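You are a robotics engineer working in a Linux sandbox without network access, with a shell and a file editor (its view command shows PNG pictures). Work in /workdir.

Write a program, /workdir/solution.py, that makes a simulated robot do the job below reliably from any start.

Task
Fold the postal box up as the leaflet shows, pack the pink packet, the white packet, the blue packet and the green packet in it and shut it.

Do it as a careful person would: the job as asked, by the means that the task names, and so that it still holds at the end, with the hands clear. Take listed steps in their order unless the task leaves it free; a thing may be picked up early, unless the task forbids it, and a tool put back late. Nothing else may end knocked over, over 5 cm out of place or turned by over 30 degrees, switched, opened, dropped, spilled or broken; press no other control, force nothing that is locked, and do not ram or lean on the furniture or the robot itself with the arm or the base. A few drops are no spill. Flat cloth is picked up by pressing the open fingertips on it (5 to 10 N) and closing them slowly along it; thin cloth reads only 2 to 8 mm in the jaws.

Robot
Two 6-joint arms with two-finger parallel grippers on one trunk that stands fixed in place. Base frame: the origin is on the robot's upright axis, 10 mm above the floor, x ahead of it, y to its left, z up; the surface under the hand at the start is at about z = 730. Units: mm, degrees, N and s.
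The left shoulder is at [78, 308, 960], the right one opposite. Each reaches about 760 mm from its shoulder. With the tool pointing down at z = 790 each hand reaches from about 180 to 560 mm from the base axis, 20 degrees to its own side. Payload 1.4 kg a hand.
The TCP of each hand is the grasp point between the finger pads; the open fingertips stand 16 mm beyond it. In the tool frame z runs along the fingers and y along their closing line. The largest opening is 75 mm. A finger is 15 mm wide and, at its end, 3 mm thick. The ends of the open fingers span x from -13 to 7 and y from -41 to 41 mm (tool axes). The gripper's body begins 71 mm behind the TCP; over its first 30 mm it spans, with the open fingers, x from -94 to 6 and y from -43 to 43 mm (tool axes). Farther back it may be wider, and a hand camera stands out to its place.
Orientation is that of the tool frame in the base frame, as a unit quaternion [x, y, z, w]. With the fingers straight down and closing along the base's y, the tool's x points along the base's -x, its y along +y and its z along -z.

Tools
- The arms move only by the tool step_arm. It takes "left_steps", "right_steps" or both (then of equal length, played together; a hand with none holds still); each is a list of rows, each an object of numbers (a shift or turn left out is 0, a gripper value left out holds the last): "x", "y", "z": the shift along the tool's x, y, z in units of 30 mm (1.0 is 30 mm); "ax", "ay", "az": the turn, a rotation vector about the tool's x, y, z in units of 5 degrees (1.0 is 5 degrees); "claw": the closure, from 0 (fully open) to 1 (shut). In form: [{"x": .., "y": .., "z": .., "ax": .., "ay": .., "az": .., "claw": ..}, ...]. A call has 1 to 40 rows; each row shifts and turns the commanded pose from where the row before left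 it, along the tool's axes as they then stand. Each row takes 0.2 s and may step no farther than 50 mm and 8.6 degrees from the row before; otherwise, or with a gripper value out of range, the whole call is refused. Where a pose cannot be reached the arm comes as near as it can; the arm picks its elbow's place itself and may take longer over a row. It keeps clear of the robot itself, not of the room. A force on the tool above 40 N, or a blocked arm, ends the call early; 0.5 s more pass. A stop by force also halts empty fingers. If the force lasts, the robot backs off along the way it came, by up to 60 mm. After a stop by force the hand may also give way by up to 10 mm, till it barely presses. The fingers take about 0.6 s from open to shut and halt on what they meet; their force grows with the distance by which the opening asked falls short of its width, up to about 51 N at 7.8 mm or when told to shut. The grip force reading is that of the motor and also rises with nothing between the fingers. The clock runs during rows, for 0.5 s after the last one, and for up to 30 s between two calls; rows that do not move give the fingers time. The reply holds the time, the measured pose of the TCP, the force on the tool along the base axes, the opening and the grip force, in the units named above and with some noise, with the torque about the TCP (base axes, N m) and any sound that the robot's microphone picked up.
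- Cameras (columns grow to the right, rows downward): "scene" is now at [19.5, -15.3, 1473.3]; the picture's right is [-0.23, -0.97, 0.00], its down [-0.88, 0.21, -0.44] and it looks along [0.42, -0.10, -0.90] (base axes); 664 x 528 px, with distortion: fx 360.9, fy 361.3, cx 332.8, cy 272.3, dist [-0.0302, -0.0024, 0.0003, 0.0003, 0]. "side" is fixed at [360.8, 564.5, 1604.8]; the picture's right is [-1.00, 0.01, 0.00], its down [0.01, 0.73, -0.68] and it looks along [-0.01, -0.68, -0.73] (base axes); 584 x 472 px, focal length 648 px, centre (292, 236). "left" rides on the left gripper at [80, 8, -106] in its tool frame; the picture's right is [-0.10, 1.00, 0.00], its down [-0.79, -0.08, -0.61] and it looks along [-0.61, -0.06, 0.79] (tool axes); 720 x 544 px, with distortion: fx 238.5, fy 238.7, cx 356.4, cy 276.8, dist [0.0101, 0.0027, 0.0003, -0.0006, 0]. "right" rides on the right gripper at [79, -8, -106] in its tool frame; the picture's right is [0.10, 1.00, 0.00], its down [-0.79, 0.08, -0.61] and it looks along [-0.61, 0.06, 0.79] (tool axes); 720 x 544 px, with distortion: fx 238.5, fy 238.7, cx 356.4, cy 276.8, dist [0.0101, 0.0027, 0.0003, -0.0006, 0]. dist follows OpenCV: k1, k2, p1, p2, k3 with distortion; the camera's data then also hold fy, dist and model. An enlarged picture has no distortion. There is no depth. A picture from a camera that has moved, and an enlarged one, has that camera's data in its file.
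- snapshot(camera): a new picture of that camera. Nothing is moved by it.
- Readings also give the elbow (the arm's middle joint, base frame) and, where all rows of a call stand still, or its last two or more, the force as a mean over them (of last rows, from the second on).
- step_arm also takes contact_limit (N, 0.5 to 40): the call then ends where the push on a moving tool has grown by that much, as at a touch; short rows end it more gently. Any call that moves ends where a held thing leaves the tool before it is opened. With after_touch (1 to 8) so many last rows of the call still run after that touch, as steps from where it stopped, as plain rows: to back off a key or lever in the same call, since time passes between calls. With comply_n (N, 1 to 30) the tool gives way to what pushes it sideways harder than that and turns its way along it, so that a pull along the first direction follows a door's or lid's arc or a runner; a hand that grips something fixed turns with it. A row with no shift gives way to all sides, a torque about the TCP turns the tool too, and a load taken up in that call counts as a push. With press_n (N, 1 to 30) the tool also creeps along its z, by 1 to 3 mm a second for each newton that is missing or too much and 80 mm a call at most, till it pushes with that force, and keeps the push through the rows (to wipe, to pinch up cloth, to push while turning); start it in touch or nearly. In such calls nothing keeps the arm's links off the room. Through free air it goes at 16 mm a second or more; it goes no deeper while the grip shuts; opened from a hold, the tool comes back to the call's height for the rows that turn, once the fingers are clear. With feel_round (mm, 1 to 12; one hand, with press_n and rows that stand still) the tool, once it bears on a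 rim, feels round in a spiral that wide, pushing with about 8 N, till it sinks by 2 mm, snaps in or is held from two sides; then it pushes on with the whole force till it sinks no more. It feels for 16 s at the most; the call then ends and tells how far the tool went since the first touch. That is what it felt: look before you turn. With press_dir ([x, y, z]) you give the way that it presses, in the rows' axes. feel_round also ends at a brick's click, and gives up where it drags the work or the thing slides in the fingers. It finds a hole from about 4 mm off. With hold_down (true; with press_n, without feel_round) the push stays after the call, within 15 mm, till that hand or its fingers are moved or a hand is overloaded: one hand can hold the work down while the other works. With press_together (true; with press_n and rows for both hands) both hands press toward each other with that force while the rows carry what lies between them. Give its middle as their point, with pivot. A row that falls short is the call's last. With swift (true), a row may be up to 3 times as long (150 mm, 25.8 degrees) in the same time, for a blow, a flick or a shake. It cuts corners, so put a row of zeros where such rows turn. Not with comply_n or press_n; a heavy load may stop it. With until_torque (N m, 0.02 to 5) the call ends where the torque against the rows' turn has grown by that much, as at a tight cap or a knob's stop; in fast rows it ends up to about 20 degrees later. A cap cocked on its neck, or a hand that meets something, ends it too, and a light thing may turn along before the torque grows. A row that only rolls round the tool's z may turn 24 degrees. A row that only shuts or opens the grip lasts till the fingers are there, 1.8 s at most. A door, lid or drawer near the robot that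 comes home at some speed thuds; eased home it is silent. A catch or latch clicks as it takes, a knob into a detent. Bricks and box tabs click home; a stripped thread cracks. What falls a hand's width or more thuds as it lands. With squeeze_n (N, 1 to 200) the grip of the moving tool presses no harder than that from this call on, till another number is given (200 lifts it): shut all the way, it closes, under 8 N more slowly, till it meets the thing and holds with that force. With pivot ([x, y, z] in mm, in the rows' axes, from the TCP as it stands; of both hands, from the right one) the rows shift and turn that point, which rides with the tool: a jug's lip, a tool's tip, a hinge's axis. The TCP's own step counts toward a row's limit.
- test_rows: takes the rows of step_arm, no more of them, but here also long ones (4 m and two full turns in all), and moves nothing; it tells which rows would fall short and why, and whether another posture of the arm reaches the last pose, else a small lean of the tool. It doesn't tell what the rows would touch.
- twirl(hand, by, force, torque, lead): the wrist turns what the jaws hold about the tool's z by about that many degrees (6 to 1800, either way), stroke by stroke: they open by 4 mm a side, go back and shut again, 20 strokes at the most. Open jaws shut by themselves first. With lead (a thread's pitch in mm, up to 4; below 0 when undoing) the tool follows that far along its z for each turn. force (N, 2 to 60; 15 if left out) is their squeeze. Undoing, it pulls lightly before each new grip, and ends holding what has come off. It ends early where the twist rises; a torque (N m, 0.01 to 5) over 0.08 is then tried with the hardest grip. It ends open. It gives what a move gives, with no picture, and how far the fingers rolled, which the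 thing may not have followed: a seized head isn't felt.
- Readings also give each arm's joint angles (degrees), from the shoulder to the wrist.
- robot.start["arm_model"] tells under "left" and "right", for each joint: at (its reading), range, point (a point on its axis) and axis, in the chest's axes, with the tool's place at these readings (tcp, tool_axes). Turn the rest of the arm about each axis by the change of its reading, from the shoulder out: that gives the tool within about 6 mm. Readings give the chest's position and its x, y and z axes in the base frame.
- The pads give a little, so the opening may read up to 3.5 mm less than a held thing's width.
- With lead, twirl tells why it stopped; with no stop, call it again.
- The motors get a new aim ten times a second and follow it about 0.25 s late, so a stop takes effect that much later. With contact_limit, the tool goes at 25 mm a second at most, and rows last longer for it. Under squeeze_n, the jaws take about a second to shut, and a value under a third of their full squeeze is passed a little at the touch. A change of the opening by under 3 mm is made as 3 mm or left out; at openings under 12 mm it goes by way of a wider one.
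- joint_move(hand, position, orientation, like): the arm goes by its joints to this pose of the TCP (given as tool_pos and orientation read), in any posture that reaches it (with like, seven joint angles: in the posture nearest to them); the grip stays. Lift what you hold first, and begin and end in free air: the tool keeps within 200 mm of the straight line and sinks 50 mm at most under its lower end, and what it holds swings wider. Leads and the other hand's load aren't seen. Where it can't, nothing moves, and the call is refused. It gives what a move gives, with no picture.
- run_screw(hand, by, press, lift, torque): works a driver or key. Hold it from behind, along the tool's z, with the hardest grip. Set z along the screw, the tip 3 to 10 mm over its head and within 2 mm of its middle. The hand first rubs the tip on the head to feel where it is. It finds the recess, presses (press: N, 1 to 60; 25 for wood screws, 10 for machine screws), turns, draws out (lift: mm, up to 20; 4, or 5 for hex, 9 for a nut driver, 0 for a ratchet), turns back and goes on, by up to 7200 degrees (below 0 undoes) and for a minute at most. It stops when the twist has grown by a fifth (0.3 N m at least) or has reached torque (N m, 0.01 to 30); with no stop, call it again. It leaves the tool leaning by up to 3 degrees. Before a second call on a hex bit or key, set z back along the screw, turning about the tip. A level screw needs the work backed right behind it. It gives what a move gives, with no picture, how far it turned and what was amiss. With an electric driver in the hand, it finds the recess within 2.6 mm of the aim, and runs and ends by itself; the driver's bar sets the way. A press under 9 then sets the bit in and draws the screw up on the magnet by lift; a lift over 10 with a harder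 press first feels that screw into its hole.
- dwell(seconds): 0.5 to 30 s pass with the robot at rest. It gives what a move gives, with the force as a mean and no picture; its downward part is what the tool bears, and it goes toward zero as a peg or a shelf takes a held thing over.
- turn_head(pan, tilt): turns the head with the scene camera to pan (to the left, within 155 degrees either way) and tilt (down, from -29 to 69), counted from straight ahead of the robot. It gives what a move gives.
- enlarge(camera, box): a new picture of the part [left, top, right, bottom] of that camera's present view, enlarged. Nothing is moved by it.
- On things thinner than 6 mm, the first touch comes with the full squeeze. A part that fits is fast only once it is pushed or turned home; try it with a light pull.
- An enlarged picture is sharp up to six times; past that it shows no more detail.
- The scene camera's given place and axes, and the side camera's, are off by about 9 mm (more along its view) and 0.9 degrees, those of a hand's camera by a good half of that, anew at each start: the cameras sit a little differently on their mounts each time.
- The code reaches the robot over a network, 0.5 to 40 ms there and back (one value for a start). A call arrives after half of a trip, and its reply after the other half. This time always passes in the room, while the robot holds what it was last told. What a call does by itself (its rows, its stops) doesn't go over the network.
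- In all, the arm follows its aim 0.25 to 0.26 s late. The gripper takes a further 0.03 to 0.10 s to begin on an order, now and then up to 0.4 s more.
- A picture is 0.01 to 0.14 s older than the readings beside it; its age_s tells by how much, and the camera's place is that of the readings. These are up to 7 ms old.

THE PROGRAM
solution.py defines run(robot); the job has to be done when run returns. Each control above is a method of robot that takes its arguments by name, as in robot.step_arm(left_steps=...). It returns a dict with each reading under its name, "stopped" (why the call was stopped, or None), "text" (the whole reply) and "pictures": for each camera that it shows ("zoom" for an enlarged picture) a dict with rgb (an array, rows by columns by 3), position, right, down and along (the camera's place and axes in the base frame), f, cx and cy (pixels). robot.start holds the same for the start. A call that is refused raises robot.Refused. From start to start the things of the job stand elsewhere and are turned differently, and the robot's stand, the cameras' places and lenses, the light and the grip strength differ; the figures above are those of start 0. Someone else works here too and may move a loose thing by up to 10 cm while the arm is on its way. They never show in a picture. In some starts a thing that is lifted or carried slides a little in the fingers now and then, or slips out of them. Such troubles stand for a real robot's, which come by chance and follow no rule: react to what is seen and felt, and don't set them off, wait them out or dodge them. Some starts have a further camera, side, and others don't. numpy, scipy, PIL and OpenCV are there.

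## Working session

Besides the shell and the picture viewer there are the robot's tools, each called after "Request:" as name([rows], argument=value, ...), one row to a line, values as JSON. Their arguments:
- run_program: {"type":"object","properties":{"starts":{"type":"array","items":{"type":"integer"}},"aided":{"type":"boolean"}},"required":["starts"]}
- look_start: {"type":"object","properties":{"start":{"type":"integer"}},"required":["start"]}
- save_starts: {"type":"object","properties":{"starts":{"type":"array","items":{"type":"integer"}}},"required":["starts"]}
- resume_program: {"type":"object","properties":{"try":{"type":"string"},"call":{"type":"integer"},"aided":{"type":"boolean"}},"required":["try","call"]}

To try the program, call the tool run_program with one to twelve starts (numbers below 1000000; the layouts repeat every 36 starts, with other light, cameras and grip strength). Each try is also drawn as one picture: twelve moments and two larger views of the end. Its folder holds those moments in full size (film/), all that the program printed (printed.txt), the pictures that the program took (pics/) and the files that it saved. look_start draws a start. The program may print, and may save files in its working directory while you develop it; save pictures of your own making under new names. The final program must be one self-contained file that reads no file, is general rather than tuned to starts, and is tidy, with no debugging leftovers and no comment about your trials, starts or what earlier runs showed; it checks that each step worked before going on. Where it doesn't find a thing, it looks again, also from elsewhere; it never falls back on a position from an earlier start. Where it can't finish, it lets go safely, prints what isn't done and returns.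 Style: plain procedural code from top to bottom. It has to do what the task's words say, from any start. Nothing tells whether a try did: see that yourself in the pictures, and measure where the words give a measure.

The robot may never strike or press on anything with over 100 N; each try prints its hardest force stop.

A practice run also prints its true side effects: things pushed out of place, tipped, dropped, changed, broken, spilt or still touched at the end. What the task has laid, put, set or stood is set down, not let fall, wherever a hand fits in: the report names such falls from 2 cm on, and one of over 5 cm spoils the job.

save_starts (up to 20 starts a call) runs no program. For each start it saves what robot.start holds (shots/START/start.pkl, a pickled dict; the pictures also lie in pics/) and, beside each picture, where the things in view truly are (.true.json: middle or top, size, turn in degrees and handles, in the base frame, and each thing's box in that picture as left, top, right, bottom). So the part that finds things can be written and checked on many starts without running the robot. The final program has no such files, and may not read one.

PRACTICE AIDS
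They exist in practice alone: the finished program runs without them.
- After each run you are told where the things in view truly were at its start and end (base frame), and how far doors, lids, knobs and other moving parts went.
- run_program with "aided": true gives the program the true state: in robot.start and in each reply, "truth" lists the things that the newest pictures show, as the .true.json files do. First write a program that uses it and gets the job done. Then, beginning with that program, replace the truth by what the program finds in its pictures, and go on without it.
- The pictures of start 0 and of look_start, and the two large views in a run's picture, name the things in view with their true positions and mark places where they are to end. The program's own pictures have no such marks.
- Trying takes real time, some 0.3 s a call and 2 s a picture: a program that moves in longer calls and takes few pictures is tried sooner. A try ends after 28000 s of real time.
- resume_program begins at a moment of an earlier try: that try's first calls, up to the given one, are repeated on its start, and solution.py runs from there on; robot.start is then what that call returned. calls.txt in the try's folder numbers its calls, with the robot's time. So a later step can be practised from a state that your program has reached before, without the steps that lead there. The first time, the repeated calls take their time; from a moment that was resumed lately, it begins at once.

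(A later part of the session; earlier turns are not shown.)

Request:
run_program(starts=[420,421,422,423,424,425,426,427,428,429,430,431])

```text
start 420: the program ran to its end; ended at 2671 s after 1209 calls; force stops 0; side effects: none; picture: runs/145_start420/film.png
truly, at the start (base frame, mm): postal box middle [255.0, -172.0, 744.0], turned 119.0 degrees; packet middle [492.0, 13.0, 755.0], turned -167.0 degrees; postal box inside top [254.0, -173.0, 745.0], turned 119.0 degrees; packet middle [518.0, -61.0, 752.0], turned 40.0 degrees; packet middle [518.0, -252.0, 753.0], turned 104.0 degrees; packet middle [577.0, -181.0, 756.0], turned 118.0 degrees; postal box left side middle [319.0, -286.0, 744.0], turned to 0.0 degrees (shut 90.0, open 0.0); postal box left back ear middle [218.0, -342.0, 744.0], turned to 0.0 degrees (shut 90.0, open 0.0); postal box back wall middle [154.0, -228.0, 744.0], turned to -0.0 degrees (shut 90.0, open 0.0); postal box left front ear middle [421.0, -229.0, 744.0], turned to -0.0 degrees (shut 90.0, open 0.0); postal box leaflet middle [349.0, -526.0, 875.0], turned -146.0 degrees; postal box front wall middle [356.0, -116.0, 744.0], turned to -0.0 degrees (shut 90.0, open 0.0); postal box wall top middle [380.0, -102.0, 744.0], turned to -0.0 degrees (shut 90.0, open 0.0); postal box left lid wing middle [114.0, -389.0, 744.0], turned to 0.0 degrees (shut 90.0, open 0.0); postal box inner wall middle [404.0, -89.0, 744.0], turned to 0.0 degrees (shut 90.0, open 0.0); postal box lid middle [58.0, -282.0, 744.0], turned to 0.0 degrees (shut 90.0, open 0.0)
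truly, at the end (base frame, mm): postal box middle [511.0, -7.0, 744.0], turned 155.0 degrees; packet middle [479.0, 31.0, 758.0], turned 156.0 degrees; postal box inside top [510.0, -8.0, 745.0], turned 155.0 degrees; packet middle [531.0, -66.0, 755.0], turned -25.0 degrees; packet middle [449.0, -33.0, 756.0], turned 159.0 degrees; packet middle [560.0, -5.0, 759.0], turned 155.0 degrees; postal box leaflet middle [349.0, -526.0, 875.0], turned -146.0 degrees
truly, parts that move: postal box left side turns from 90 (shut) to 0 (open) degrees: 0 at the start, 0 to 136.7 on the way, 89.6 at the end; postal box left back ear turns from 90 (shut) to 0 (open) degrees: 0 at the start, -4.6 to 153.7 on the way, 89.4 at the end; postal box back wall turns from 90 (shut) to 0 (open) degrees: -0 at the start, -2.8 to 90.5 on the way, 87.5 at the end; postal box left front ear turns from 90 (shut) to 0 (open) degrees: -0 at the start, -4.6 to 147 on the way, 89.6 at the end; postal box front wall turns from 90 (shut) to 0 (open) degrees: -0 at the start, -0.3 to 92.5 on the way, 89.5 at the end; postal box wall top turns from 90 (shut) to 0 (open) degrees: -0 at the start, -1.4 to 106.8 on the way, 80 at the end; postal box left lid wing turns from 90 (shut) to 0 (open) degrees: 0 at the start, 0 to 172 on the way, 88.5 at the end; postal box inner wall turns from 90 (shut) to 0 (open) degrees: 0 at the start, 0 to 107.8 on the way, 99 at the end
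The box is folded, packed and shut.

start 421: the program ran to its end; ended at 2470 s after 1142 calls; force stops 0; side effects: none; picture: runs/145_start421/film.png
truly, at the start (base frame, mm): postal box middle [399.0, -1.0, 743.0], turned 152.0 degrees; packet middle [578.0, 335.0, 754.0], turned -2.0 degrees; postal box inside top [398.0, -2.0, 744.0], turned 152.0 degrees; packet middle [517.0, 255.0, 751.0], turned 3.0 degrees; packet middle [587.0, 162.0, 752.0], turned -153.0 degrees; packet middle [693.0, 255.0, 755.0], turned -61.0 degrees; postal box right back ear middle [229.0, -40.0, 743.0], turned to 0.0 degrees (shut 90.0, open 0.0); postal box right side middle [284.0, 62.0, 743.0], turned to 0.0 degrees (shut 90.0, open 0.0); postal box back wall middle [344.0, -103.0, 743.0], turned to -0.0 degrees (shut 90.0, open 0.0); postal box right lid wing middle [183.0, -145.0, 743.0], turned to 0.0 degrees (shut 90.0, open 0.0); postal box right front ear middle [340.0, 165.0, 743.0], turned to -0.0 degrees (shut 90.0, open 0.0); postal box lid middle [291.0, -200.0, 743.0], turned to 0.0 degrees (shut 90.0, open 0.0); postal box inner wall middle [480.0, 149.0, 743.0], turned to 0.0 degrees (shut 90.0, open 0.0); postal box wall top middle [467.0, 125.0, 743.0], turned to -0.0 degrees (shut 90.0, open 0.0); postal box front wall middle [454.0, 101.0, 743.0], turned to -0.0 degrees (shut 90.0, open 0.0); postal box left back ear middle [459.0, -164.0, 743.0], turned to 0.0 degrees (shut 90.0, open 0.0)
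truly, at the end (base frame, mm): postal box middle [446.0, 17.0, 743.0], turned 163.0 degrees; packet middle [410.0, 54.0, 757.0], turned -18.0 degrees; postal box inside top [446.0, 15.0, 744.0], turned 163.0 degrees; packet middle [495.0, 28.0, 754.0], turned -19.0 degrees; packet middle [382.0, -12.0, 755.0], turned 163.0 degrees; packet middle [477.0, -42.0, 758.0], turned -20.0 degrees; plywood divider middle [93.0, -647.0, 800.0], turned -127.0 degrees; plywood divider middle [71.0, -677.0, 800.0], turned -127.0 degrees; plywood divider middle [48.0, -708.0, 800.0], turned -127.0 degrees; plywood divider middle [26.0, -738.0, 800.0], turned -127.0 degrees; divider holder middle [48.0, -708.0, 753.0], turned -127.0 degrees
truly, parts that move: postal box right back ear turns from 90 (shut) to 0 (open) degrees: 0 at the start, -9.1 to 158.2 on the way, 89.4 at the end; postal box right side turns from 90 (shut) to 0 (open) degrees: 0 at the start, 0 to 138.9 on the way, 90.2 at the end; postal box back wall turns from 90 (shut) to 0 (open) degrees: -0 at the start, -0.9 to 90.5 on the way, 87.7 at the end; postal box right lid wing turns from 90 (shut) to 0 (open) degrees: 0 at the start, 0 to 171.7 on the way, 87.9 at the end; postal box right front ear turns from 90 (shut) to 0 (open) degrees: -0 at the start, -9.1 to 147.4 on the way, 89.6 at the end; postal box lid turns from 90 (shut) to 0 (open) degrees: 0 at the start, -0.7 to 94.5 on the way, 94.5 at the end; postal box inner wall turns from 90 (shut) to 0 (open) degrees: 0 at the start, 0 to 108.5 on the way, 99.2 at the end; postal box wall top turns from 90 (shut) to 0 (open) degrees: -0 at the start, -0 to 105.4 on the way, 79.8 at the end
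The box is folded, packed and shut.

start 422: the program ran to its end; ended at 2344 s after 1125 calls; force stops 0; side effects: none; picture: runs/145_start422/film.png
truly, at the start (base frame, mm): postal box middle [392.0, -134.0, 746.0], turned 139.0 degrees; packet middle [717.0, 242.0, 757.0], turned -20.0 degrees; postal box inside top [391.0, -135.0, 747.0], turned 139.0 degrees; packet middle [575.0, 146.0, 754.0], turned 58.0 degrees; packet middle [488.0, 225.0, 755.0], turned -59.0 degrees; packet middle [718.0, 30.0, 758.0], turned 75.0 degrees; postal box right side middle [294.0, -48.0, 746.0], turned to 0.0 degrees (shut 90.0, open 0.0); postal box right back ear middle [218.0, -135.0, 746.0], turned to 0.0 degrees (shut 90.0, open 0.0); postal box back wall middle [316.0, -221.0, 746.0], turned to -0.0 degrees (shut 90.0, open 0.0); postal box right front ear middle [371.0, 41.0, 746.0], turned to -0.0 degrees (shut 90.0, open 0.0); postal box front wall middle [468.0, -46.0, 746.0], turned to -0.0 degrees (shut 90.0, open 0.0); postal box right lid wing middle [150.0, -227.0, 746.0], turned to 0.0 degrees (shut 90.0, open 0.0); postal box lid middle [244.0, -304.0, 746.0], turned to 0.0 degrees (shut 90.0, open 0.0); postal box left side middle [491.0, -219.0, 746.0], turned to 0.0 degrees (shut 90.0, open 0.0); postal box left back ear middle [415.0, -306.0, 746.0], turned to 0.0 degrees (shut 90.0, open 0.0); postal box wall top middle [486.0, -25.0, 746.0], turned to -0.0 degrees (shut 90.0, open 0.0)
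truly, at the end (base frame, mm): postal box middle [466.0, 128.0, 746.0], turned 165.0 degrees; packet middle [433.0, 163.0, 760.0], turned -16.0 degrees; postal box inside top [466.0, 127.0, 747.0], turned 165.0 degrees; packet middle [511.0, 141.0, 757.0], turned -14.0 degrees; packet middle [410.0, 97.0, 758.0], turned -14.0 degrees; packet middle [500.0, 73.0, 761.0], turned 163.0 degrees; plywood divider middle [28.0, -684.0, 803.0], turned -132.0 degrees; postal box leaflet middle [534.0, -365.0, 877.0], turned -131.0 degrees; plywood divider middle [3.0, -712.0, 803.0], turned -132.0 degrees; postal box right front ear middle [414.0, 234.0, 770.0], turned to 89.6 degrees (shut 90.0, open 0.0); plywood divider middle [-23.0, -741.0, 803.0], turned -132.0 degrees
truly, parts that move: postal box right side turns from 90 (shut) to 0 (open) degrees: 0 at the start, 0 to 138.6 on the way, 89.6 at the end; postal box right back ear turns from 90 (shut) to 0 (open) degrees: 0 at the start, -8.6 to 156.7 on the way, 90.1 at the end; postal box back wall turns from 90 (shut) to 0 (open) degrees: -0 at the start, -0.5 to 90.5 on the way, 87.7 at the end; postal box right front ear turns from 90 (shut) to 0 (open) degrees: -0 at the start, -8.6 to 145.9 on the way, 89.6 at the end; postal box front wall turns from 90 (shut) to 0 (open) degrees: -0 at the start, -1.7 to 90.8 on the way, 89.5 at the end; postal box right lid wing turns from 90 (shut) to 0 (open) degrees: 0 at the start, 0 to 172 on the way, 92.7 at the end; postal box lid turns from 90 (shut) to 0 (open) degrees: 0 at the start, -1.5 to 94.6 on the way, 94.6 at the end; postal box left side turns from 90 (shut) to 0 (open) degrees: 0 at the start, 0 to 137.8 on the way, 89.2 at the end
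The box is folded, packed and shut.

start 423: the program ran to its end; ended at 2555 s after 1189 calls; force stops 1, the hardest at 40 N; side effects: none; picture: runs/145_start423/film.png
truly, at the start (base frame, mm): postal box middle [285.0, -223.0, 738.0], turned 147.0 degrees; packet middle [486.0, 28.0, 749.0], turned 55.0 degrees; postal box inside top [284.0, -224.0, 739.0], turned 147.0 degrees; packet middle [625.0, -200.0, 746.0], turned 106.0 degrees; packet middle [587.0, 90.0, 747.0], turned 25.0 degrees; packet middle [649.0, -70.0, 750.0], turned 41.0 degrees; postal box front wall middle [348.0, -125.0, 738.0], turned to -0.0 degrees (shut 90.0, open 0.0); postal box left side middle [395.0, -293.0, 738.0], turned to 0.0 degrees (shut 90.0, open 0.0); postal box wall top middle [363.0, -102.0, 738.0], turned to -0.0 degrees (shut 90.0, open 0.0); postal box left front ear middle [459.0, -194.0, 738.0], turned to -0.0 degrees (shut 90.0, open 0.0); postal box inner wall middle [377.0, -80.0, 738.0], turned to 0.0 degrees (shut 90.0, open 0.0); postal box back wall middle [223.0, -320.0, 738.0], turned to -0.0 degrees (shut 90.0, open 0.0); postal box right side middle [175.0, -152.0, 738.0], turned to 0.0 degrees (shut 90.0, open 0.0); postal box left back ear middle [333.0, -390.0, 738.0], turned to 0.0 degrees (shut 90.0, open 0.0); postal box right front ear middle [239.0, -53.0, 738.0], turned to -0.0 degrees (shut 90.0, open 0.0); postal box right back ear middle [113.0, -249.0, 738.0], turned to 0.0 degrees (shut 90.0, open 0.0)
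truly, at the end (base frame, mm): postal box middle [495.0, 57.0, 738.0], turned 153.0 degrees; packet middle [464.0, 96.0, 753.0], turned -27.0 degrees; postal box inside top [494.0, 56.0, 739.0], turned 153.0 degrees; packet middle [509.0, -6.0, 749.0], turned 152.0 degrees; packet middle [428.0, 36.0, 750.0], turned -26.0 degrees; packet middle [545.0, 54.0, 754.0], turned -28.0 degrees; postal box leaflet middle [422.0, -534.0, 869.0], turned -135.0 degrees
truly, parts that move: postal box front wall turns from 90 (shut) to 0 (open) degrees: -0 at the start, -0.1 to 93.4 on the way, 89.5 at the end; postal box left side turns from 90 (shut) to 0 (open) degrees: 0 at the start, 0 to 135 on the way, 89.6 at the end; postal box wall top turns from 90 (shut) to 0 (open) degrees: -0 at the start, -0 to 107.6 on the way, 80 at the end; postal box left front ear turns from 90 (shut) to 0 (open) degrees: -0 at the start, -1.5 to 152.5 on the way, 89.6 at the end; postal box inner wall turns from 90 (shut) to 0 (open) degrees: 0 at the start, 0 to 107.5 on the way, 99 at the end; postal box back wall turns from 90 (shut) to 0 (open) degrees: -0 at the start, -3.1 to 90.5 on the way, 87.7 at the end; postal box right side turns from 90 (shut) to 0 (open) degrees: 0 at the start, 0 to 137.2 on the way, 89.6 at the end; postal box left back ear turns from 90 (shut) to 0 (open) degrees: 0 at the start, -1.5 to 158.9 on the way, 90.1 at the end
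The box is folded, packed and shut.

start 424: the program ran to its end; ended at 2656 s after 1245 calls; force stops 1, the hardest at 40 N; side effects: none; picture: runs/145_start424/film.png
truly, at the start (base frame, mm): postal box middle [343.0, -237.0, 741.0], turned 162.0 degrees; packet middle [549.0, 79.0, 753.0], turned 156.0 degrees; postal box inside top [343.0, -238.0, 743.0], turned 162.0 degrees; packet middle [345.0, 197.0, 749.0], turned 121.0 degrees; packet middle [515.0, 168.0, 750.0], turned -174.0 degrees; packet middle [458.0, 12.0, 754.0], turned -126.0 degrees; postal box front wall middle [379.0, -127.0, 741.0], turned to -0.0 degrees (shut 90.0, open 0.0); postal box left side middle [468.0, -277.0, 741.0], turned to 0.0 degrees (shut 90.0, open 0.0); link lead middle [450.0, 445.0, 743.0]; postal box wall top middle [387.0, -100.0, 741.0], turned to -0.0 degrees (shut 90.0, open 0.0); postal box left front ear middle [503.0, -165.0, 741.0], turned to -0.0 degrees (shut 90.0, open 0.0); postal box back wall middle [308.0, -347.0, 741.0], turned to -0.0 degrees (shut 90.0, open 0.0); postal box inner wall middle [395.0, -75.0, 741.0], turned to 0.0 degrees (shut 90.0, open 0.0); postal box right side middle [219.0, -197.0, 741.0], turned to 0.0 degrees (shut 90.0, open 0.0); postal box left back ear middle [432.0, -386.0, 741.0], turned to 0.0 degrees (shut 90.0, open 0.0); link lead middle [421.0, 334.0, 743.0]
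truly, at the end (base frame, mm): postal box middle [366.0, -12.0, 741.0], turned 168.0 degrees; packet middle [328.0, 23.0, 756.0], turned 167.0 degrees; postal box inside top [366.0, -13.0, 743.0], turned 168.0 degrees; packet middle [317.0, -46.0, 752.0], turned 166.0 degrees; packet middle [413.0, 4.0, 753.0], turned 168.0 degrees; packet middle [402.0, -64.0, 757.0], turned -12.0 degrees; link lead middle [450.0, 445.0, 743.0]; link lead middle [421.0, 334.0, 743.0]; link plug middle [558.0, 443.0, 747.0], turned -105.0 degrees; link plug middle [544.0, 393.0, 747.0], turned -105.0 degrees; postal box leaflet middle [630.0, -414.0, 872.0], turned -104.0 degrees
truly, parts that move: postal box front wall turns from 90 (shut) to 0 (open) degrees: -0 at the start, -0.1 to 93.6 on the way, 89.5 at the end; postal box left side turns from 90 (shut) to 0 (open) degrees: 0 at the start, 0 to 136.8 on the way, 89.6 at the end; postal box wall top turns from 90 (shut) to 0 (open) degrees: -0 at the start, -0 to 103.1 on the way, 80.2 at the end; postal box left front ear turns from 90 (shut) to 0 (open) degrees: -0 at the start, -4.9 to 146.8 on the way, 89.6 at the end; postal box back wall turns from 90 (shut) to 0 (open) degrees: -0 at the start, -4.9 to 90.5 on the way, 87.4 at the end; postal box inner wall turns from 90 (shut) to 0 (open) degrees: 0 at the start, 0 to 108.4 on the way, 98.9 at the end; postal box right side turns from 90 (shut) to 0 (open) degrees: 0 at the start, 0 to 138 on the way, 89.4 at the end; postal box left back ear turns from 90 (shut) to 0 (open) degrees: 0 at the start, -4.8 to 158.3 on the way, 89.6 at the end
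The box is folded, packed and shut.

start 425: the program ran to its end; ended at 2236 s after 1044 calls; force stops 0; side effects: none; picture: runs/145_start425/film.png
truly, at the start (base frame, mm): postal box middle [346.0, -212.0, 743.0], turned 111.0 degrees; packet middle [551.0, 92.0, 754.0], turned 16.0 degrees; postal box inside top [345.0, -213.0, 744.0], turned 111.0 degrees; packet middle [683.0, 131.0, 751.0], turned 155.0 degrees; packet middle [611.0, 17.0, 752.0], turned -52.0 degrees; packet middle [669.0, -116.0, 755.0], turned -153.0 degrees; postal box back wall middle [238.0, -254.0, 743.0], turned to -0.0 degrees (shut 90.0, open 0.0); postal box left side middle [394.0, -334.0, 743.0], turned to 0.0 degrees (shut 90.0, open 0.0); postal box left back ear middle [286.0, -375.0, 743.0], turned to 0.0 degrees (shut 90.0, open 0.0); postal box right side middle [298.0, -90.0, 743.0], turned to 0.0 degrees (shut 90.0, open 0.0); postal box right back ear middle [191.0, -133.0, 743.0], turned to 0.0 degrees (shut 90.0, open 0.0); postal box front wall middle [454.0, -170.0, 743.0], turned to -0.0 degrees (shut 90.0, open 0.0); postal box wall top middle [479.0, -160.0, 743.0], turned to -0.0 degrees (shut 90.0, open 0.0); postal box lid middle [135.0, -295.0, 743.0], turned to 0.0 degrees (shut 90.0, open 0.0); postal box left front ear middle [503.0, -291.0, 743.0], turned to -0.0 degrees (shut 90.0, open 0.0); postal box right front ear middle [408.0, -48.0, 743.0], turned to -0.0 degrees (shut 90.0, open 0.0)
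truly, at the end (base frame, mm): postal box middle [471.0, 27.0, 743.0], turned 160.0 degrees; packet middle [439.0, 67.0, 757.0], turned -20.0 degrees; postal box inside top [471.0, 25.0, 744.0], turned 160.0 degrees; packet middle [413.0, 0.0, 754.0], turned 160.0 degrees; packet middle [520.0, 35.0, 755.0], turned -19.0 degrees; packet middle [504.0, -35.0, 758.0], turned 161.0 degrees; postal box leaflet middle [594.0, -389.0, 874.0], turned -136.0 degrees
truly, parts that move: postal box back wall turns from 90 (shut) to 0 (open) degrees: -0 at the start, -2.1 to 90.5 on the way, 87.5 at the end; postal box left side turns from 90 (shut) to 0 (open) degrees: 0 at the start, 0 to 136.5 on the way, 89.4 at the end; postal box left back ear turns from 90 (shut) to 0 (open) degrees: 0 at the start, -4 to 152.6 on the way, 89.7 at the end; postal box right side turns from 90 (shut) to 0 (open) degrees: 0 at the start, 0 to 140.2 on the way, 89.6 at the end; postal box right back ear turns from 90 (shut) to 0 (open) degrees: 0 at the start, -11.9 to 158.2 on the way, 89.4 at the end; postal box front wall turns from 90 (shut) to 0 (open) degrees: -0 at the start, -0.1 to 93.2 on the way, 89.5 at the end; postal box wall top turns from 90 (shut) to 0 (open) degrees: -0 at the start, -0 to 98.9 on the way, 80 at the end; postal box lid turns from 90 (shut) to 0 (open) degrees: 0 at the start, -0.2 to 94.7 on the way, 94.7 at the end
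The box is folded, packed and shut.

start 426: the program ran to its end; ended at 2585 s after 1242 calls; force stops 1, the hardest at 40 N; side effects: none; picture: runs/145_start426/film.png
truly, at the start (base frame, mm): postal box middle [314.0, -163.0, 746.0], turned 108.0 degrees; packet middle [587.0, -3.0, 758.0], turned -81.0 degrees; postal box inside top [313.0, -163.0, 748.0], turned 108.0 degrees; packet middle [461.0, 83.0, 755.0], turned -144.0 degrees; packet middle [597.0, 158.0, 756.0], turned 93.0 degrees; packet middle [682.0, 80.0, 759.0], turned -170.0 degrees; postal box left side middle [356.0, -287.0, 746.0], turned to 0.0 degrees (shut 90.0, open 0.0); postal box front wall middle [424.0, -126.0, 746.0], turned to -0.0 degrees (shut 90.0, open 0.0); postal box back wall middle [205.0, -199.0, 746.0], turned to -0.0 degrees (shut 90.0, open 0.0); postal box left front ear middle [467.0, -250.0, 746.0], turned to -0.0 degrees (shut 90.0, open 0.0); postal box left back ear middle [246.0, -323.0, 746.0], turned to 0.0 degrees (shut 90.0, open 0.0); postal box wall top middle [450.0, -118.0, 746.0], turned to -0.0 degrees (shut 90.0, open 0.0); postal box inner wall middle [476.0, -109.0, 746.0], turned to 0.0 degrees (shut 90.0, open 0.0); postal box right side middle [273.0, -39.0, 746.0], turned to 0.0 degrees (shut 90.0, open 0.0); postal box right front ear middle [385.0, -2.0, 746.0], turned to -0.0 degrees (shut 90.0, open 0.0); postal box right back ear middle [164.0, -75.0, 746.0], turned to 0.0 degrees (shut 90.0, open 0.0)
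truly, at the end (base frame, mm): postal box middle [440.0, 11.0, 746.0], turned 167.0 degrees; packet middle [413.0, 39.0, 761.0], turned 167.0 degrees; postal box inside top [440.0, 10.0, 748.0], turned 167.0 degrees; packet middle [469.0, -42.0, 758.0], turned 167.0 degrees; packet middle [385.0, -21.0, 759.0], turned -12.0 degrees; packet middle [503.0, 31.0, 762.0], turned 167.0 degrees; postal box leaflet middle [521.0, -448.0, 878.0], turned -126.0 degrees
truly, parts that move: postal box left side turns from 90 (shut) to 0 (open) degrees: 0 at the start, 0 to 137.4 on the way, 90 at the end; postal box front wall turns from 90 (shut) to 0 (open) degrees: -0 at the start, -0.1 to 91.2 on the way, 89.5 at the end; postal box back wall turns from 90 (shut) to 0 (open) degrees: -0 at the start, -2.5 to 90.5 on the way, 87.6 at the end; postal box left front ear turns from 90 (shut) to 0 (open) degrees: -0 at the start, -6 to 147.1 on the way, 89.6 at the end; postal box left back ear turns from 90 (shut) to 0 (open) degrees: 0 at the start, -6 to 159.8 on the way, 89.4 at the end; postal box wall top turns from 90 (shut) to 0 (open) degrees: -0 at the start, -0.1 to 98.8 on the way, 79.5 at the end; postal box inner wall turns from 90 (shut) to 0 (open) degrees: 0 at the start, 0 to 109.9 on the way, 99.5 at the end; postal box right side turns from 90 (shut) to 0 (open) degrees: 0 at the start, 0 to 137.8 on the way, 89.3 at the end
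The box is folded, packed and shut.

start 427: the program ran to its end; ended at 2245 s after 1079 calls; force stops 0; side effects: none; picture: runs/145_start427/film.png
truly, at the start (base frame, mm): postal box middle [412.0, -137.0, 747.0], turned 127.0 degrees; packet middle [531.0, 215.0, 759.0], turned -80.0 degrees; postal box inside top [411.0, -138.0, 749.0], turned 127.0 degrees; packet middle [673.0, 208.0, 755.0], turned 134.0 degrees; packet middle [408.0, 155.0, 756.0], turned 55.0 degrees; packet middle [688.0, 22.0, 760.0], turned 27.0 degrees; postal box right back ear middle [242.0, -101.0, 747.0], turned to 0.0 degrees (shut 90.0, open 0.0); postal box right side middle [334.0, -32.0, 747.0], turned to 0.0 degrees (shut 90.0, open 0.0); postal box back wall middle [319.0, -206.0, 747.0], turned to -0.0 degrees (shut 90.0, open 0.0); postal box right lid wing middle [156.0, -177.0, 747.0], turned to 0.0 degrees (shut 90.0, open 0.0); postal box lid middle [230.0, -272.0, 747.0], turned to 0.0 degrees (shut 90.0, open 0.0); postal box right front ear middle [429.0, 37.0, 747.0], turned to -0.0 degrees (shut 90.0, open 0.0); postal box front wall middle [505.0, -69.0, 747.0], turned to -0.0 degrees (shut 90.0, open 0.0); postal box left back ear middle [397.0, -311.0, 747.0], turned to 0.0 degrees (shut 90.0, open 0.0); postal box left side middle [490.0, -243.0, 747.0], turned to 0.0 degrees (shut 90.0, open 0.0); postal box wall top middle [527.0, -52.0, 747.0], turned to -0.0 degrees (shut 90.0, open 0.0)
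truly, at the end (base frame, mm): postal box middle [486.0, 80.0, 747.0], turned 158.0 degrees; packet middle [453.0, 120.0, 762.0], turned -22.0 degrees; postal box inside top [486.0, 79.0, 749.0], turned 158.0 degrees; packet middle [427.0, 54.0, 758.0], turned 156.0 degrees; packet middle [534.0, 84.0, 759.0], turned -22.0 degrees; packet middle [513.0, 16.0, 763.0], turned -22.0 degrees; postal box leaflet middle [541.0, -405.0, 878.0], turned -134.0 degrees; plywood divider middle [58.0, -731.0, 804.0], turned -128.0 degrees; plywood divider middle [35.0, -761.0, 804.0], turned -128.0 degrees
truly, parts that move: postal box right back ear turns from 90 (shut) to 0 (open) degrees: 0 at the start, -8.2 to 155.9 on the way, 89.4 at the end; postal box right side turns from 90 (shut) to 0 (open) degrees: 0 at the start, 0 to 138.4 on the way, 89.6 at the end; postal box back wall turns from 90 (shut) to 0 (open) degrees: -0 at the start, -2 to 90.5 on the way, 87.9 at the end; postal box right lid wing turns from 90 (shut) to 0 (open) degrees: 0 at the start, 0 to 170.8 on the way, 89.7 at the end; postal box lid turns from 90 (shut) to 0 (open) degrees: 0 at the start, -1.4 to 94.3 on the way, 94.3 at the end; postal box right front ear turns from 90 (shut) to 0 (open) degrees: -0 at the start, -8.2 to 147 on the way, 89.6 at the end; postal box front wall turns from 90 (shut) to 0 (open) degrees: -0 at the start, -0.3 to 90.5 on the way, 89.5 at the end; postal box left back ear turns from 90 (shut) to 0 (open) degrees: 0 at the start, -6.4 to 155.7 on the way, 90.3 at the end
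The box is folded, packed and shut.

start 428: the program ran to its end; ended at 4231 s after 1996 calls; force stops 1, the hardest at 40 N; side effects: none; picture: runs/145_start428/film.png
truly, at the start (base frame, mm): postal box middle [484.0, -273.0, 735.0], turned -177.0 degrees; packet middle [406.0, 177.0, 746.0], turned 61.0 degrees; postal box inside top [484.0, -275.0, 736.0], turned -177.0 degrees; packet middle [414.0, -19.0, 743.0], turned 80.0 degrees; packet middle [475.0, 67.0, 744.0], turned -33.0 degrees; packet middle [599.0, 100.0, 747.0], turned 126.0 degrees; postal box right front ear middle [348.0, -163.0, 735.0], turned to -0.0 degrees (shut 90.0, open 0.0); postal box right side middle [354.0, -280.0, 735.0], turned to 0.0 degrees (shut 90.0, open 0.0); postal box front wall middle [478.0, -158.0, 735.0], turned to -0.0 degrees (shut 90.0, open 0.0); postal box wall top middle [477.0, -130.0, 735.0], turned to -0.0 degrees (shut 90.0, open 0.0); postal box inner wall middle [475.0, -104.0, 735.0], turned to 0.0 degrees (shut 90.0, open 0.0); link lead middle [498.0, 370.0, 736.0]; postal box right back ear middle [360.0, -395.0, 735.0], turned to 0.0 degrees (shut 90.0, open 0.0); postal box back wall middle [490.0, -389.0, 735.0], turned to -0.0 degrees (shut 90.0, open 0.0); link lead middle [476.0, 257.0, 736.0]; postal box left front ear middle [609.0, -150.0, 735.0], turned to -0.0 degrees (shut 90.0, open 0.0)
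truly, at the end (base frame, mm): postal box middle [405.0, -104.0, 735.0], turned 169.0 degrees; packet middle [406.0, 177.0, 746.0], turned 61.0 degrees; postal box inside top [405.0, -105.0, 736.0], turned 169.0 degrees; packet middle [281.0, -657.0, 743.0], turned -58.0 degrees; packet middle [521.0, 171.0, 744.0], turned -16.0 degrees; packet middle [599.0, 100.0, 747.0], turned 126.0 degrees; postal box lid flap middle [352.0, -377.0, 857.0], turned to 58.6 degrees (shut 90.0, open 0.0); postal box right lid wing middle [265.0, -281.0, 804.0], turned to 86.1 degrees (shut 90.0, open 0.0); postal box lid middle [365.0, -310.0, 787.0], turned to 34.4 degrees (shut 90.0, open 0.0); postal box left lid wing middle [466.0, -321.0, 804.0], turned to 91.6 degrees (shut 90.0, open 0.0); link lead middle [498.0, 370.0, 736.0]; postal box right back ear middle [310.0, -177.0, 759.0], turned to 85.2 degrees (shut 90.0, open 0.0); postal box back wall middle [383.0, -217.0, 735.0], turned to 1.5 degrees (shut 90.0, open 0.0)
truly, parts that move: postal box right front ear turns from 90 (shut) to 0 (open) degrees: -0 at the start, -5.4 to 142.7 on the way, 89.6 at the end; postal box right side turns from 90 (shut) to 0 (open) degrees: 0 at the start, 0 to 137.1 on the way, 89.3 at the end; postal box front wall turns from 90 (shut) to 0 (open) degrees: -0 at the start, -0.1 to 92.3 on the way, 89.5 at the end; postal box wall top turns from 90 (shut) to 0 (open) degrees: -0 at the start, -0 to 96.9 on the way, 81.5 at the end; postal box inner wall turns from 90 (shut) to 0 (open) degrees: 0 at the start, -0.3 to 109.2 on the way, 97.6 at the end; postal box right back ear turns from 90 (shut) to 0 (open) degrees: 0 at the start, -5.4 to 160.5 on the way, 85.2 at the end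; postal box back wall turns from 90 (shut) to 0 (open) degrees: -0 at the start, -1 to 2.3 on the way, 1.5 at the end; postal box left front ear turns from 90 (shut) to 0 (open) degrees: -0 at the start, -7.6 to 148.3 on the way, 89.6 at the end
Stopped because the back wall does not come up. Not done: fold the back wall up, pack the packets, shut the lid.

start 429: the program ran to its end; ended at 2363 s after 1088 calls; force stops 1, the hardest at 40 N; side effects: none; picture: runs/145_start429/film.png
truly, at the start (base frame, mm): postal box middle [272.0, -282.0, 745.0], turned 96.0 degrees; packet middle [599.0, 2.0, 757.0], turned -99.0 degrees; postal box inside top [271.0, -283.0, 747.0], turned 96.0 degrees; packet middle [476.0, -39.0, 754.0], turned 167.0 degrees; packet middle [591.0, -113.0, 755.0], turned 19.0 degrees; packet middle [559.0, -225.0, 758.0], turned -49.0 degrees; postal box front wall middle [388.0, -271.0, 745.0], turned to -0.0 degrees (shut 90.0, open 0.0); postal box wall top middle [415.0, -269.0, 745.0], turned to -0.0 degrees (shut 90.0, open 0.0); postal box left side middle [285.0, -413.0, 745.0], turned to 0.0 degrees (shut 90.0, open 0.0); postal box left front ear middle [402.0, -401.0, 745.0], turned to -0.0 degrees (shut 90.0, open 0.0); postal box inner wall middle [442.0, -266.0, 745.0], turned to 0.0 degrees (shut 90.0, open 0.0); postal box back wall middle [157.0, -294.0, 745.0], turned to -0.0 degrees (shut 90.0, open 0.0); postal box right side middle [260.0, -152.0, 745.0], turned to 0.0 degrees (shut 90.0, open 0.0); postal box right front ear middle [377.0, -141.0, 745.0], turned to -0.0 degrees (shut 90.0, open 0.0); postal box left back ear middle [170.0, -424.0, 745.0], turned to 0.0 degrees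 (shut 90.0, open 0.0); postal box leaflet middle [488.0, -539.0, 877.0], turned -156.0 degrees
truly, at the end (base frame, mm): postal box middle [375.0, -115.0, 745.0], turned 163.0 degrees; packet middle [339.0, -84.0, 760.0], turned 163.0 degrees; postal box inside top [375.0, -117.0, 747.0], turned 163.0 degrees; packet middle [318.0, -149.0, 757.0], turned 162.0 degrees; packet middle [424.0, -113.0, 758.0], turned -18.0 degrees; packet middle [403.0, -179.0, 761.0], turned -16.0 degrees; postal box leaflet middle [488.0, -539.0, 877.0], turned -156.0 degrees; postal box back wall middle [348.0, -203.0, 770.0], turned to 87.5 degrees (shut 90.0, open 0.0); postal box right back ear middle [273.0, -176.0, 769.0], turned to 89.4 degrees (shut 90.0, open 0.0); postal box left back ear middle [425.0, -223.0, 770.0], turned to 89.8 degrees (shut 90.0, open 0.0)
truly, parts that move: postal box front wall turns from 90 (shut) to 0 (open) degrees: -0 at the start, -1.4 to 93.9 on the way, 89.5 at the end; postal box wall top turns from 90 (shut) to 0 (open) degrees: -0 at the start, -0 to 113 on the way, 80.7 at the end; postal box left side turns from 90 (shut) to 0 (open) degrees: 0 at the start, 0 to 138.7 on the way, 89.6 at the end; postal box left front ear turns from 90 (shut) to 0 (open) degrees: -0 at the start, -8.7 to 146.6 on the way, 89.6 at the end; postal box inner wall turns from 90 (shut) to 0 (open) degrees: 0 at the start, -0.1 to 106.8 on the way, 98.4 at the end; postal box back wall turns from 90 (shut) to 0 (open) degrees: -0 at the start, -0.8 to 90.5 on the way, 87.5 at the end; postal box right side turns from 90 (shut) to 0 (open) degrees: 0 at the start, 0 to 142.1 on the way, 89.9 at the end; postal box right front ear turns from 90 (shut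) to 0 (open) degrees: -0 at the start, -16.7 to 146.6 on the way, 89.6 at the end
The box is folded, packed and shut.

start 430: the program ran to its end; ended at 2807 s after 1361 calls; force stops 1, the hardest at 46 N; side effects: none; picture: runs/145_start430/film.png
truly, at the start (base frame, mm): postal box middle [356.0, -210.0, 748.0], turned 149.0 degrees; packet middle [297.0, 205.0, 760.0], turned -127.0 degrees; postal box inside top [355.0, -211.0, 750.0], turned 149.0 degrees; packet middle [344.0, 87.0, 757.0], turned -163.0 degrees; packet middle [514.0, 138.0, 758.0], turned -133.0 degrees; packet middle [407.0, 184.0, 761.0], turned -130.0 degrees; link lead middle [367.0, 304.0, 750.0]; postal box right side middle [244.0, -142.0, 748.0], turned to 0.0 degrees (shut 90.0, open 0.0); link plug middle [469.0, 268.0, 754.0], turned -95.0 degrees; postal box right front ear middle [305.0, -42.0, 748.0], turned to 0.0 degrees (shut 90.0, open 0.0); postal box front wall middle [416.0, -111.0, 748.0], turned to -0.0 degrees (shut 90.0, open 0.0); postal box wall top middle [430.0, -88.0, 748.0], turned to -0.0 degrees (shut 90.0, open 0.0); link plug middle [474.0, 320.0, 754.0], turned -95.0 degrees; postal box inner wall middle [444.0, -65.0, 748.0], turned to -0.0 degrees (shut 90.0, open 0.0); postal box right back ear middle [184.0, -241.0, 748.0], turned to 0.0 degrees (shut 90.0, open 0.0); postal box back wall middle [296.0, -309.0, 748.0], turned to -0.0 degrees (shut 90.0, open 0.0)
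truly, at the end (base frame, mm): postal box middle [370.0, -63.0, 748.0], turned 162.0 degrees; packet middle [336.0, -23.0, 763.0], turned 162.0 degrees; postal box inside top [369.0, -65.0, 750.0], turned 162.0 degrees; packet middle [314.0, -91.0, 760.0], turned 161.0 degrees; packet middle [413.0, -49.0, 761.0], turned 164.0 degrees; packet middle [400.0, -118.0, 764.0], turned 162.0 degrees; link lead middle [378.0, 418.0, 750.0]; link lead middle [367.0, 304.0, 750.0]; link plug middle [484.0, 434.0, 754.0], turned -95.0 degrees; link plug middle [480.0, 382.0, 754.0], turned -95.0 degrees; link plug middle [474.0, 320.0, 754.0], turned -95.0 degrees; link plug middle [469.0, 268.0, 754.0], turned -95.0 degrees
truly, parts that move: postal box right side turns from 90 (shut) to 0 (open) degrees: 0 at the start, 0 to 137.5 on the way, 90 at the end; postal box right front ear turns from 90 (shut) to 0 (open) degrees: 0 at the start, -6.1 to 139.3 on the way, 89.6 at the end; postal box front wall turns from 90 (shut) to 0 (open) degrees: -0 at the start, -0.1 to 92.2 on the way, 89.5 at the end; postal box wall top turns from 90 (shut) to 0 (open) degrees: -0 at the start, -0.3 to 97.5 on the way, 79.8 at the end; postal box inner wall turns from 90 (shut) to 0 (open) degrees: -0 at the start, -0.3 to 111.4 on the way, 99.2 at the end; postal box right back ear turns from 90 (shut) to 0 (open) degrees: 0 at the start, -6.1 to 156.6 on the way, 89.4 at the end; postal box back wall turns from 90 (shut) to 0 (open) degrees: -0 at the start, -1.1 to 90.5 on the way, 87.3 at the end; postal box left side turns from 90 (shut) to 0 (open) degrees: 0 at the start, 0 to 138 on the way, 89.6 at the end
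The box is folded, packed and shut.

start 431: the program ran to its end; ended at 2154 s after 1006 calls; force stops 0; side effects: none; picture: runs/145_start431/film.png
truly, at the start (base frame, mm): postal box middle [433.0, 1.0, 750.0], turned 128.0 degrees; packet middle [567.0, 351.0, 762.0], turned 90.0 degrees; postal box inside top [432.0, 0.0, 752.0], turned 128.0 degrees; packet middle [497.0, 254.0, 758.0], turned -59.0 degrees; packet middle [619.0, 264.0, 759.0], turned -16.0 degrees; packet middle [656.0, 147.0, 763.0], turned -79.0 degrees; postal box right back ear middle [262.0, 32.0, 750.0], turned to 0.0 degrees (shut 90.0, open 0.0); postal box back wall middle [342.0, -71.0, 750.0], turned to -0.0 degrees (shut 90.0, open 0.0); postal box right lid wing middle [178.0, -46.0, 750.0], turned to 0.0 degrees (shut 90.0, open 0.0); postal box lid middle [255.0, -139.0, 750.0], turned to 0.0 degrees (shut 90.0, open 0.0); postal box right side middle [352.0, 104.0, 750.0], turned to 0.0 degrees (shut 90.0, open 0.0); postal box right front ear middle [444.0, 176.0, 750.0], turned to -0.0 degrees (shut 90.0, open 0.0); postal box lid flap middle [172.0, -205.0, 750.0], turned to 0.0 degrees (shut 90.0, open 0.0); postal box left back ear middle [423.0, -173.0, 750.0], turned to 0.0 degrees (shut 90.0, open 0.0); postal box left lid wing middle [328.0, -236.0, 750.0], turned to 0.0 degrees (shut 90.0, open 0.0); postal box left side middle [514.0, -101.0, 750.0], turned to 0.0 degrees (shut 90.0, open 0.0)
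truly, at the end (base frame, mm): postal box middle [421.0, 7.0, 750.0], turned 167.0 degrees; packet middle [467.0, 21.0, 765.0], turned -14.0 degrees; postal box inside top [420.0, 6.0, 752.0], turned 167.0 degrees; packet middle [382.0, 41.0, 761.0], turned -13.0 degrees; packet middle [362.0, -26.0, 762.0], turned -10.0 degrees; packet middle [455.0, -50.0, 766.0], turned -14.0 degrees; plywood divider middle [34.0, -673.0, 807.0], turned -131.0 degrees; plywood divider middle [9.0, -702.0, 807.0], turned -131.0 degrees; plywood divider middle [-16.0, -731.0, 807.0], turned -131.0 degrees
truly, parts that move: postal box right back ear turns from 90 (shut) to 0 (open) degrees: 0 at the start, -6.9 to 156.1 on the way, 89.4 at the end; postal box back wall turns from 90 (shut) to 0 (open) degrees: -0 at the start, -1.9 to 90.5 on the way, 87.5 at the end; postal box right lid wing turns from 90 (shut) to 0 (open) degrees: 0 at the start, 0 to 172 on the way, 90.9 at the end; postal box lid turns from 90 (shut) to 0 (open) degrees: 0 at the start, -1.5 to 94.7 on the way, 94.7 at the end; postal box right side turns from 90 (shut) to 0 (open) degrees: 0 at the start, 0 to 137.8 on the way, 89.7 at the end; postal box right front ear turns from 90 (shut) to 0 (open) degrees: -0 at the start, -6.9 to 146.8 on the way, 89.6 at the end; postal box lid flap turns from 90 (shut) to 0 (open) degrees: 0 at the start, 0 to 113.2 on the way, 85 at the end; postal box left back ear turns from 90 (shut) to 0 (open) degrees: 0 at the start, -8.5 to 157.9 on the way, 89.8 at the end
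The box is folded, packed and shut.
```

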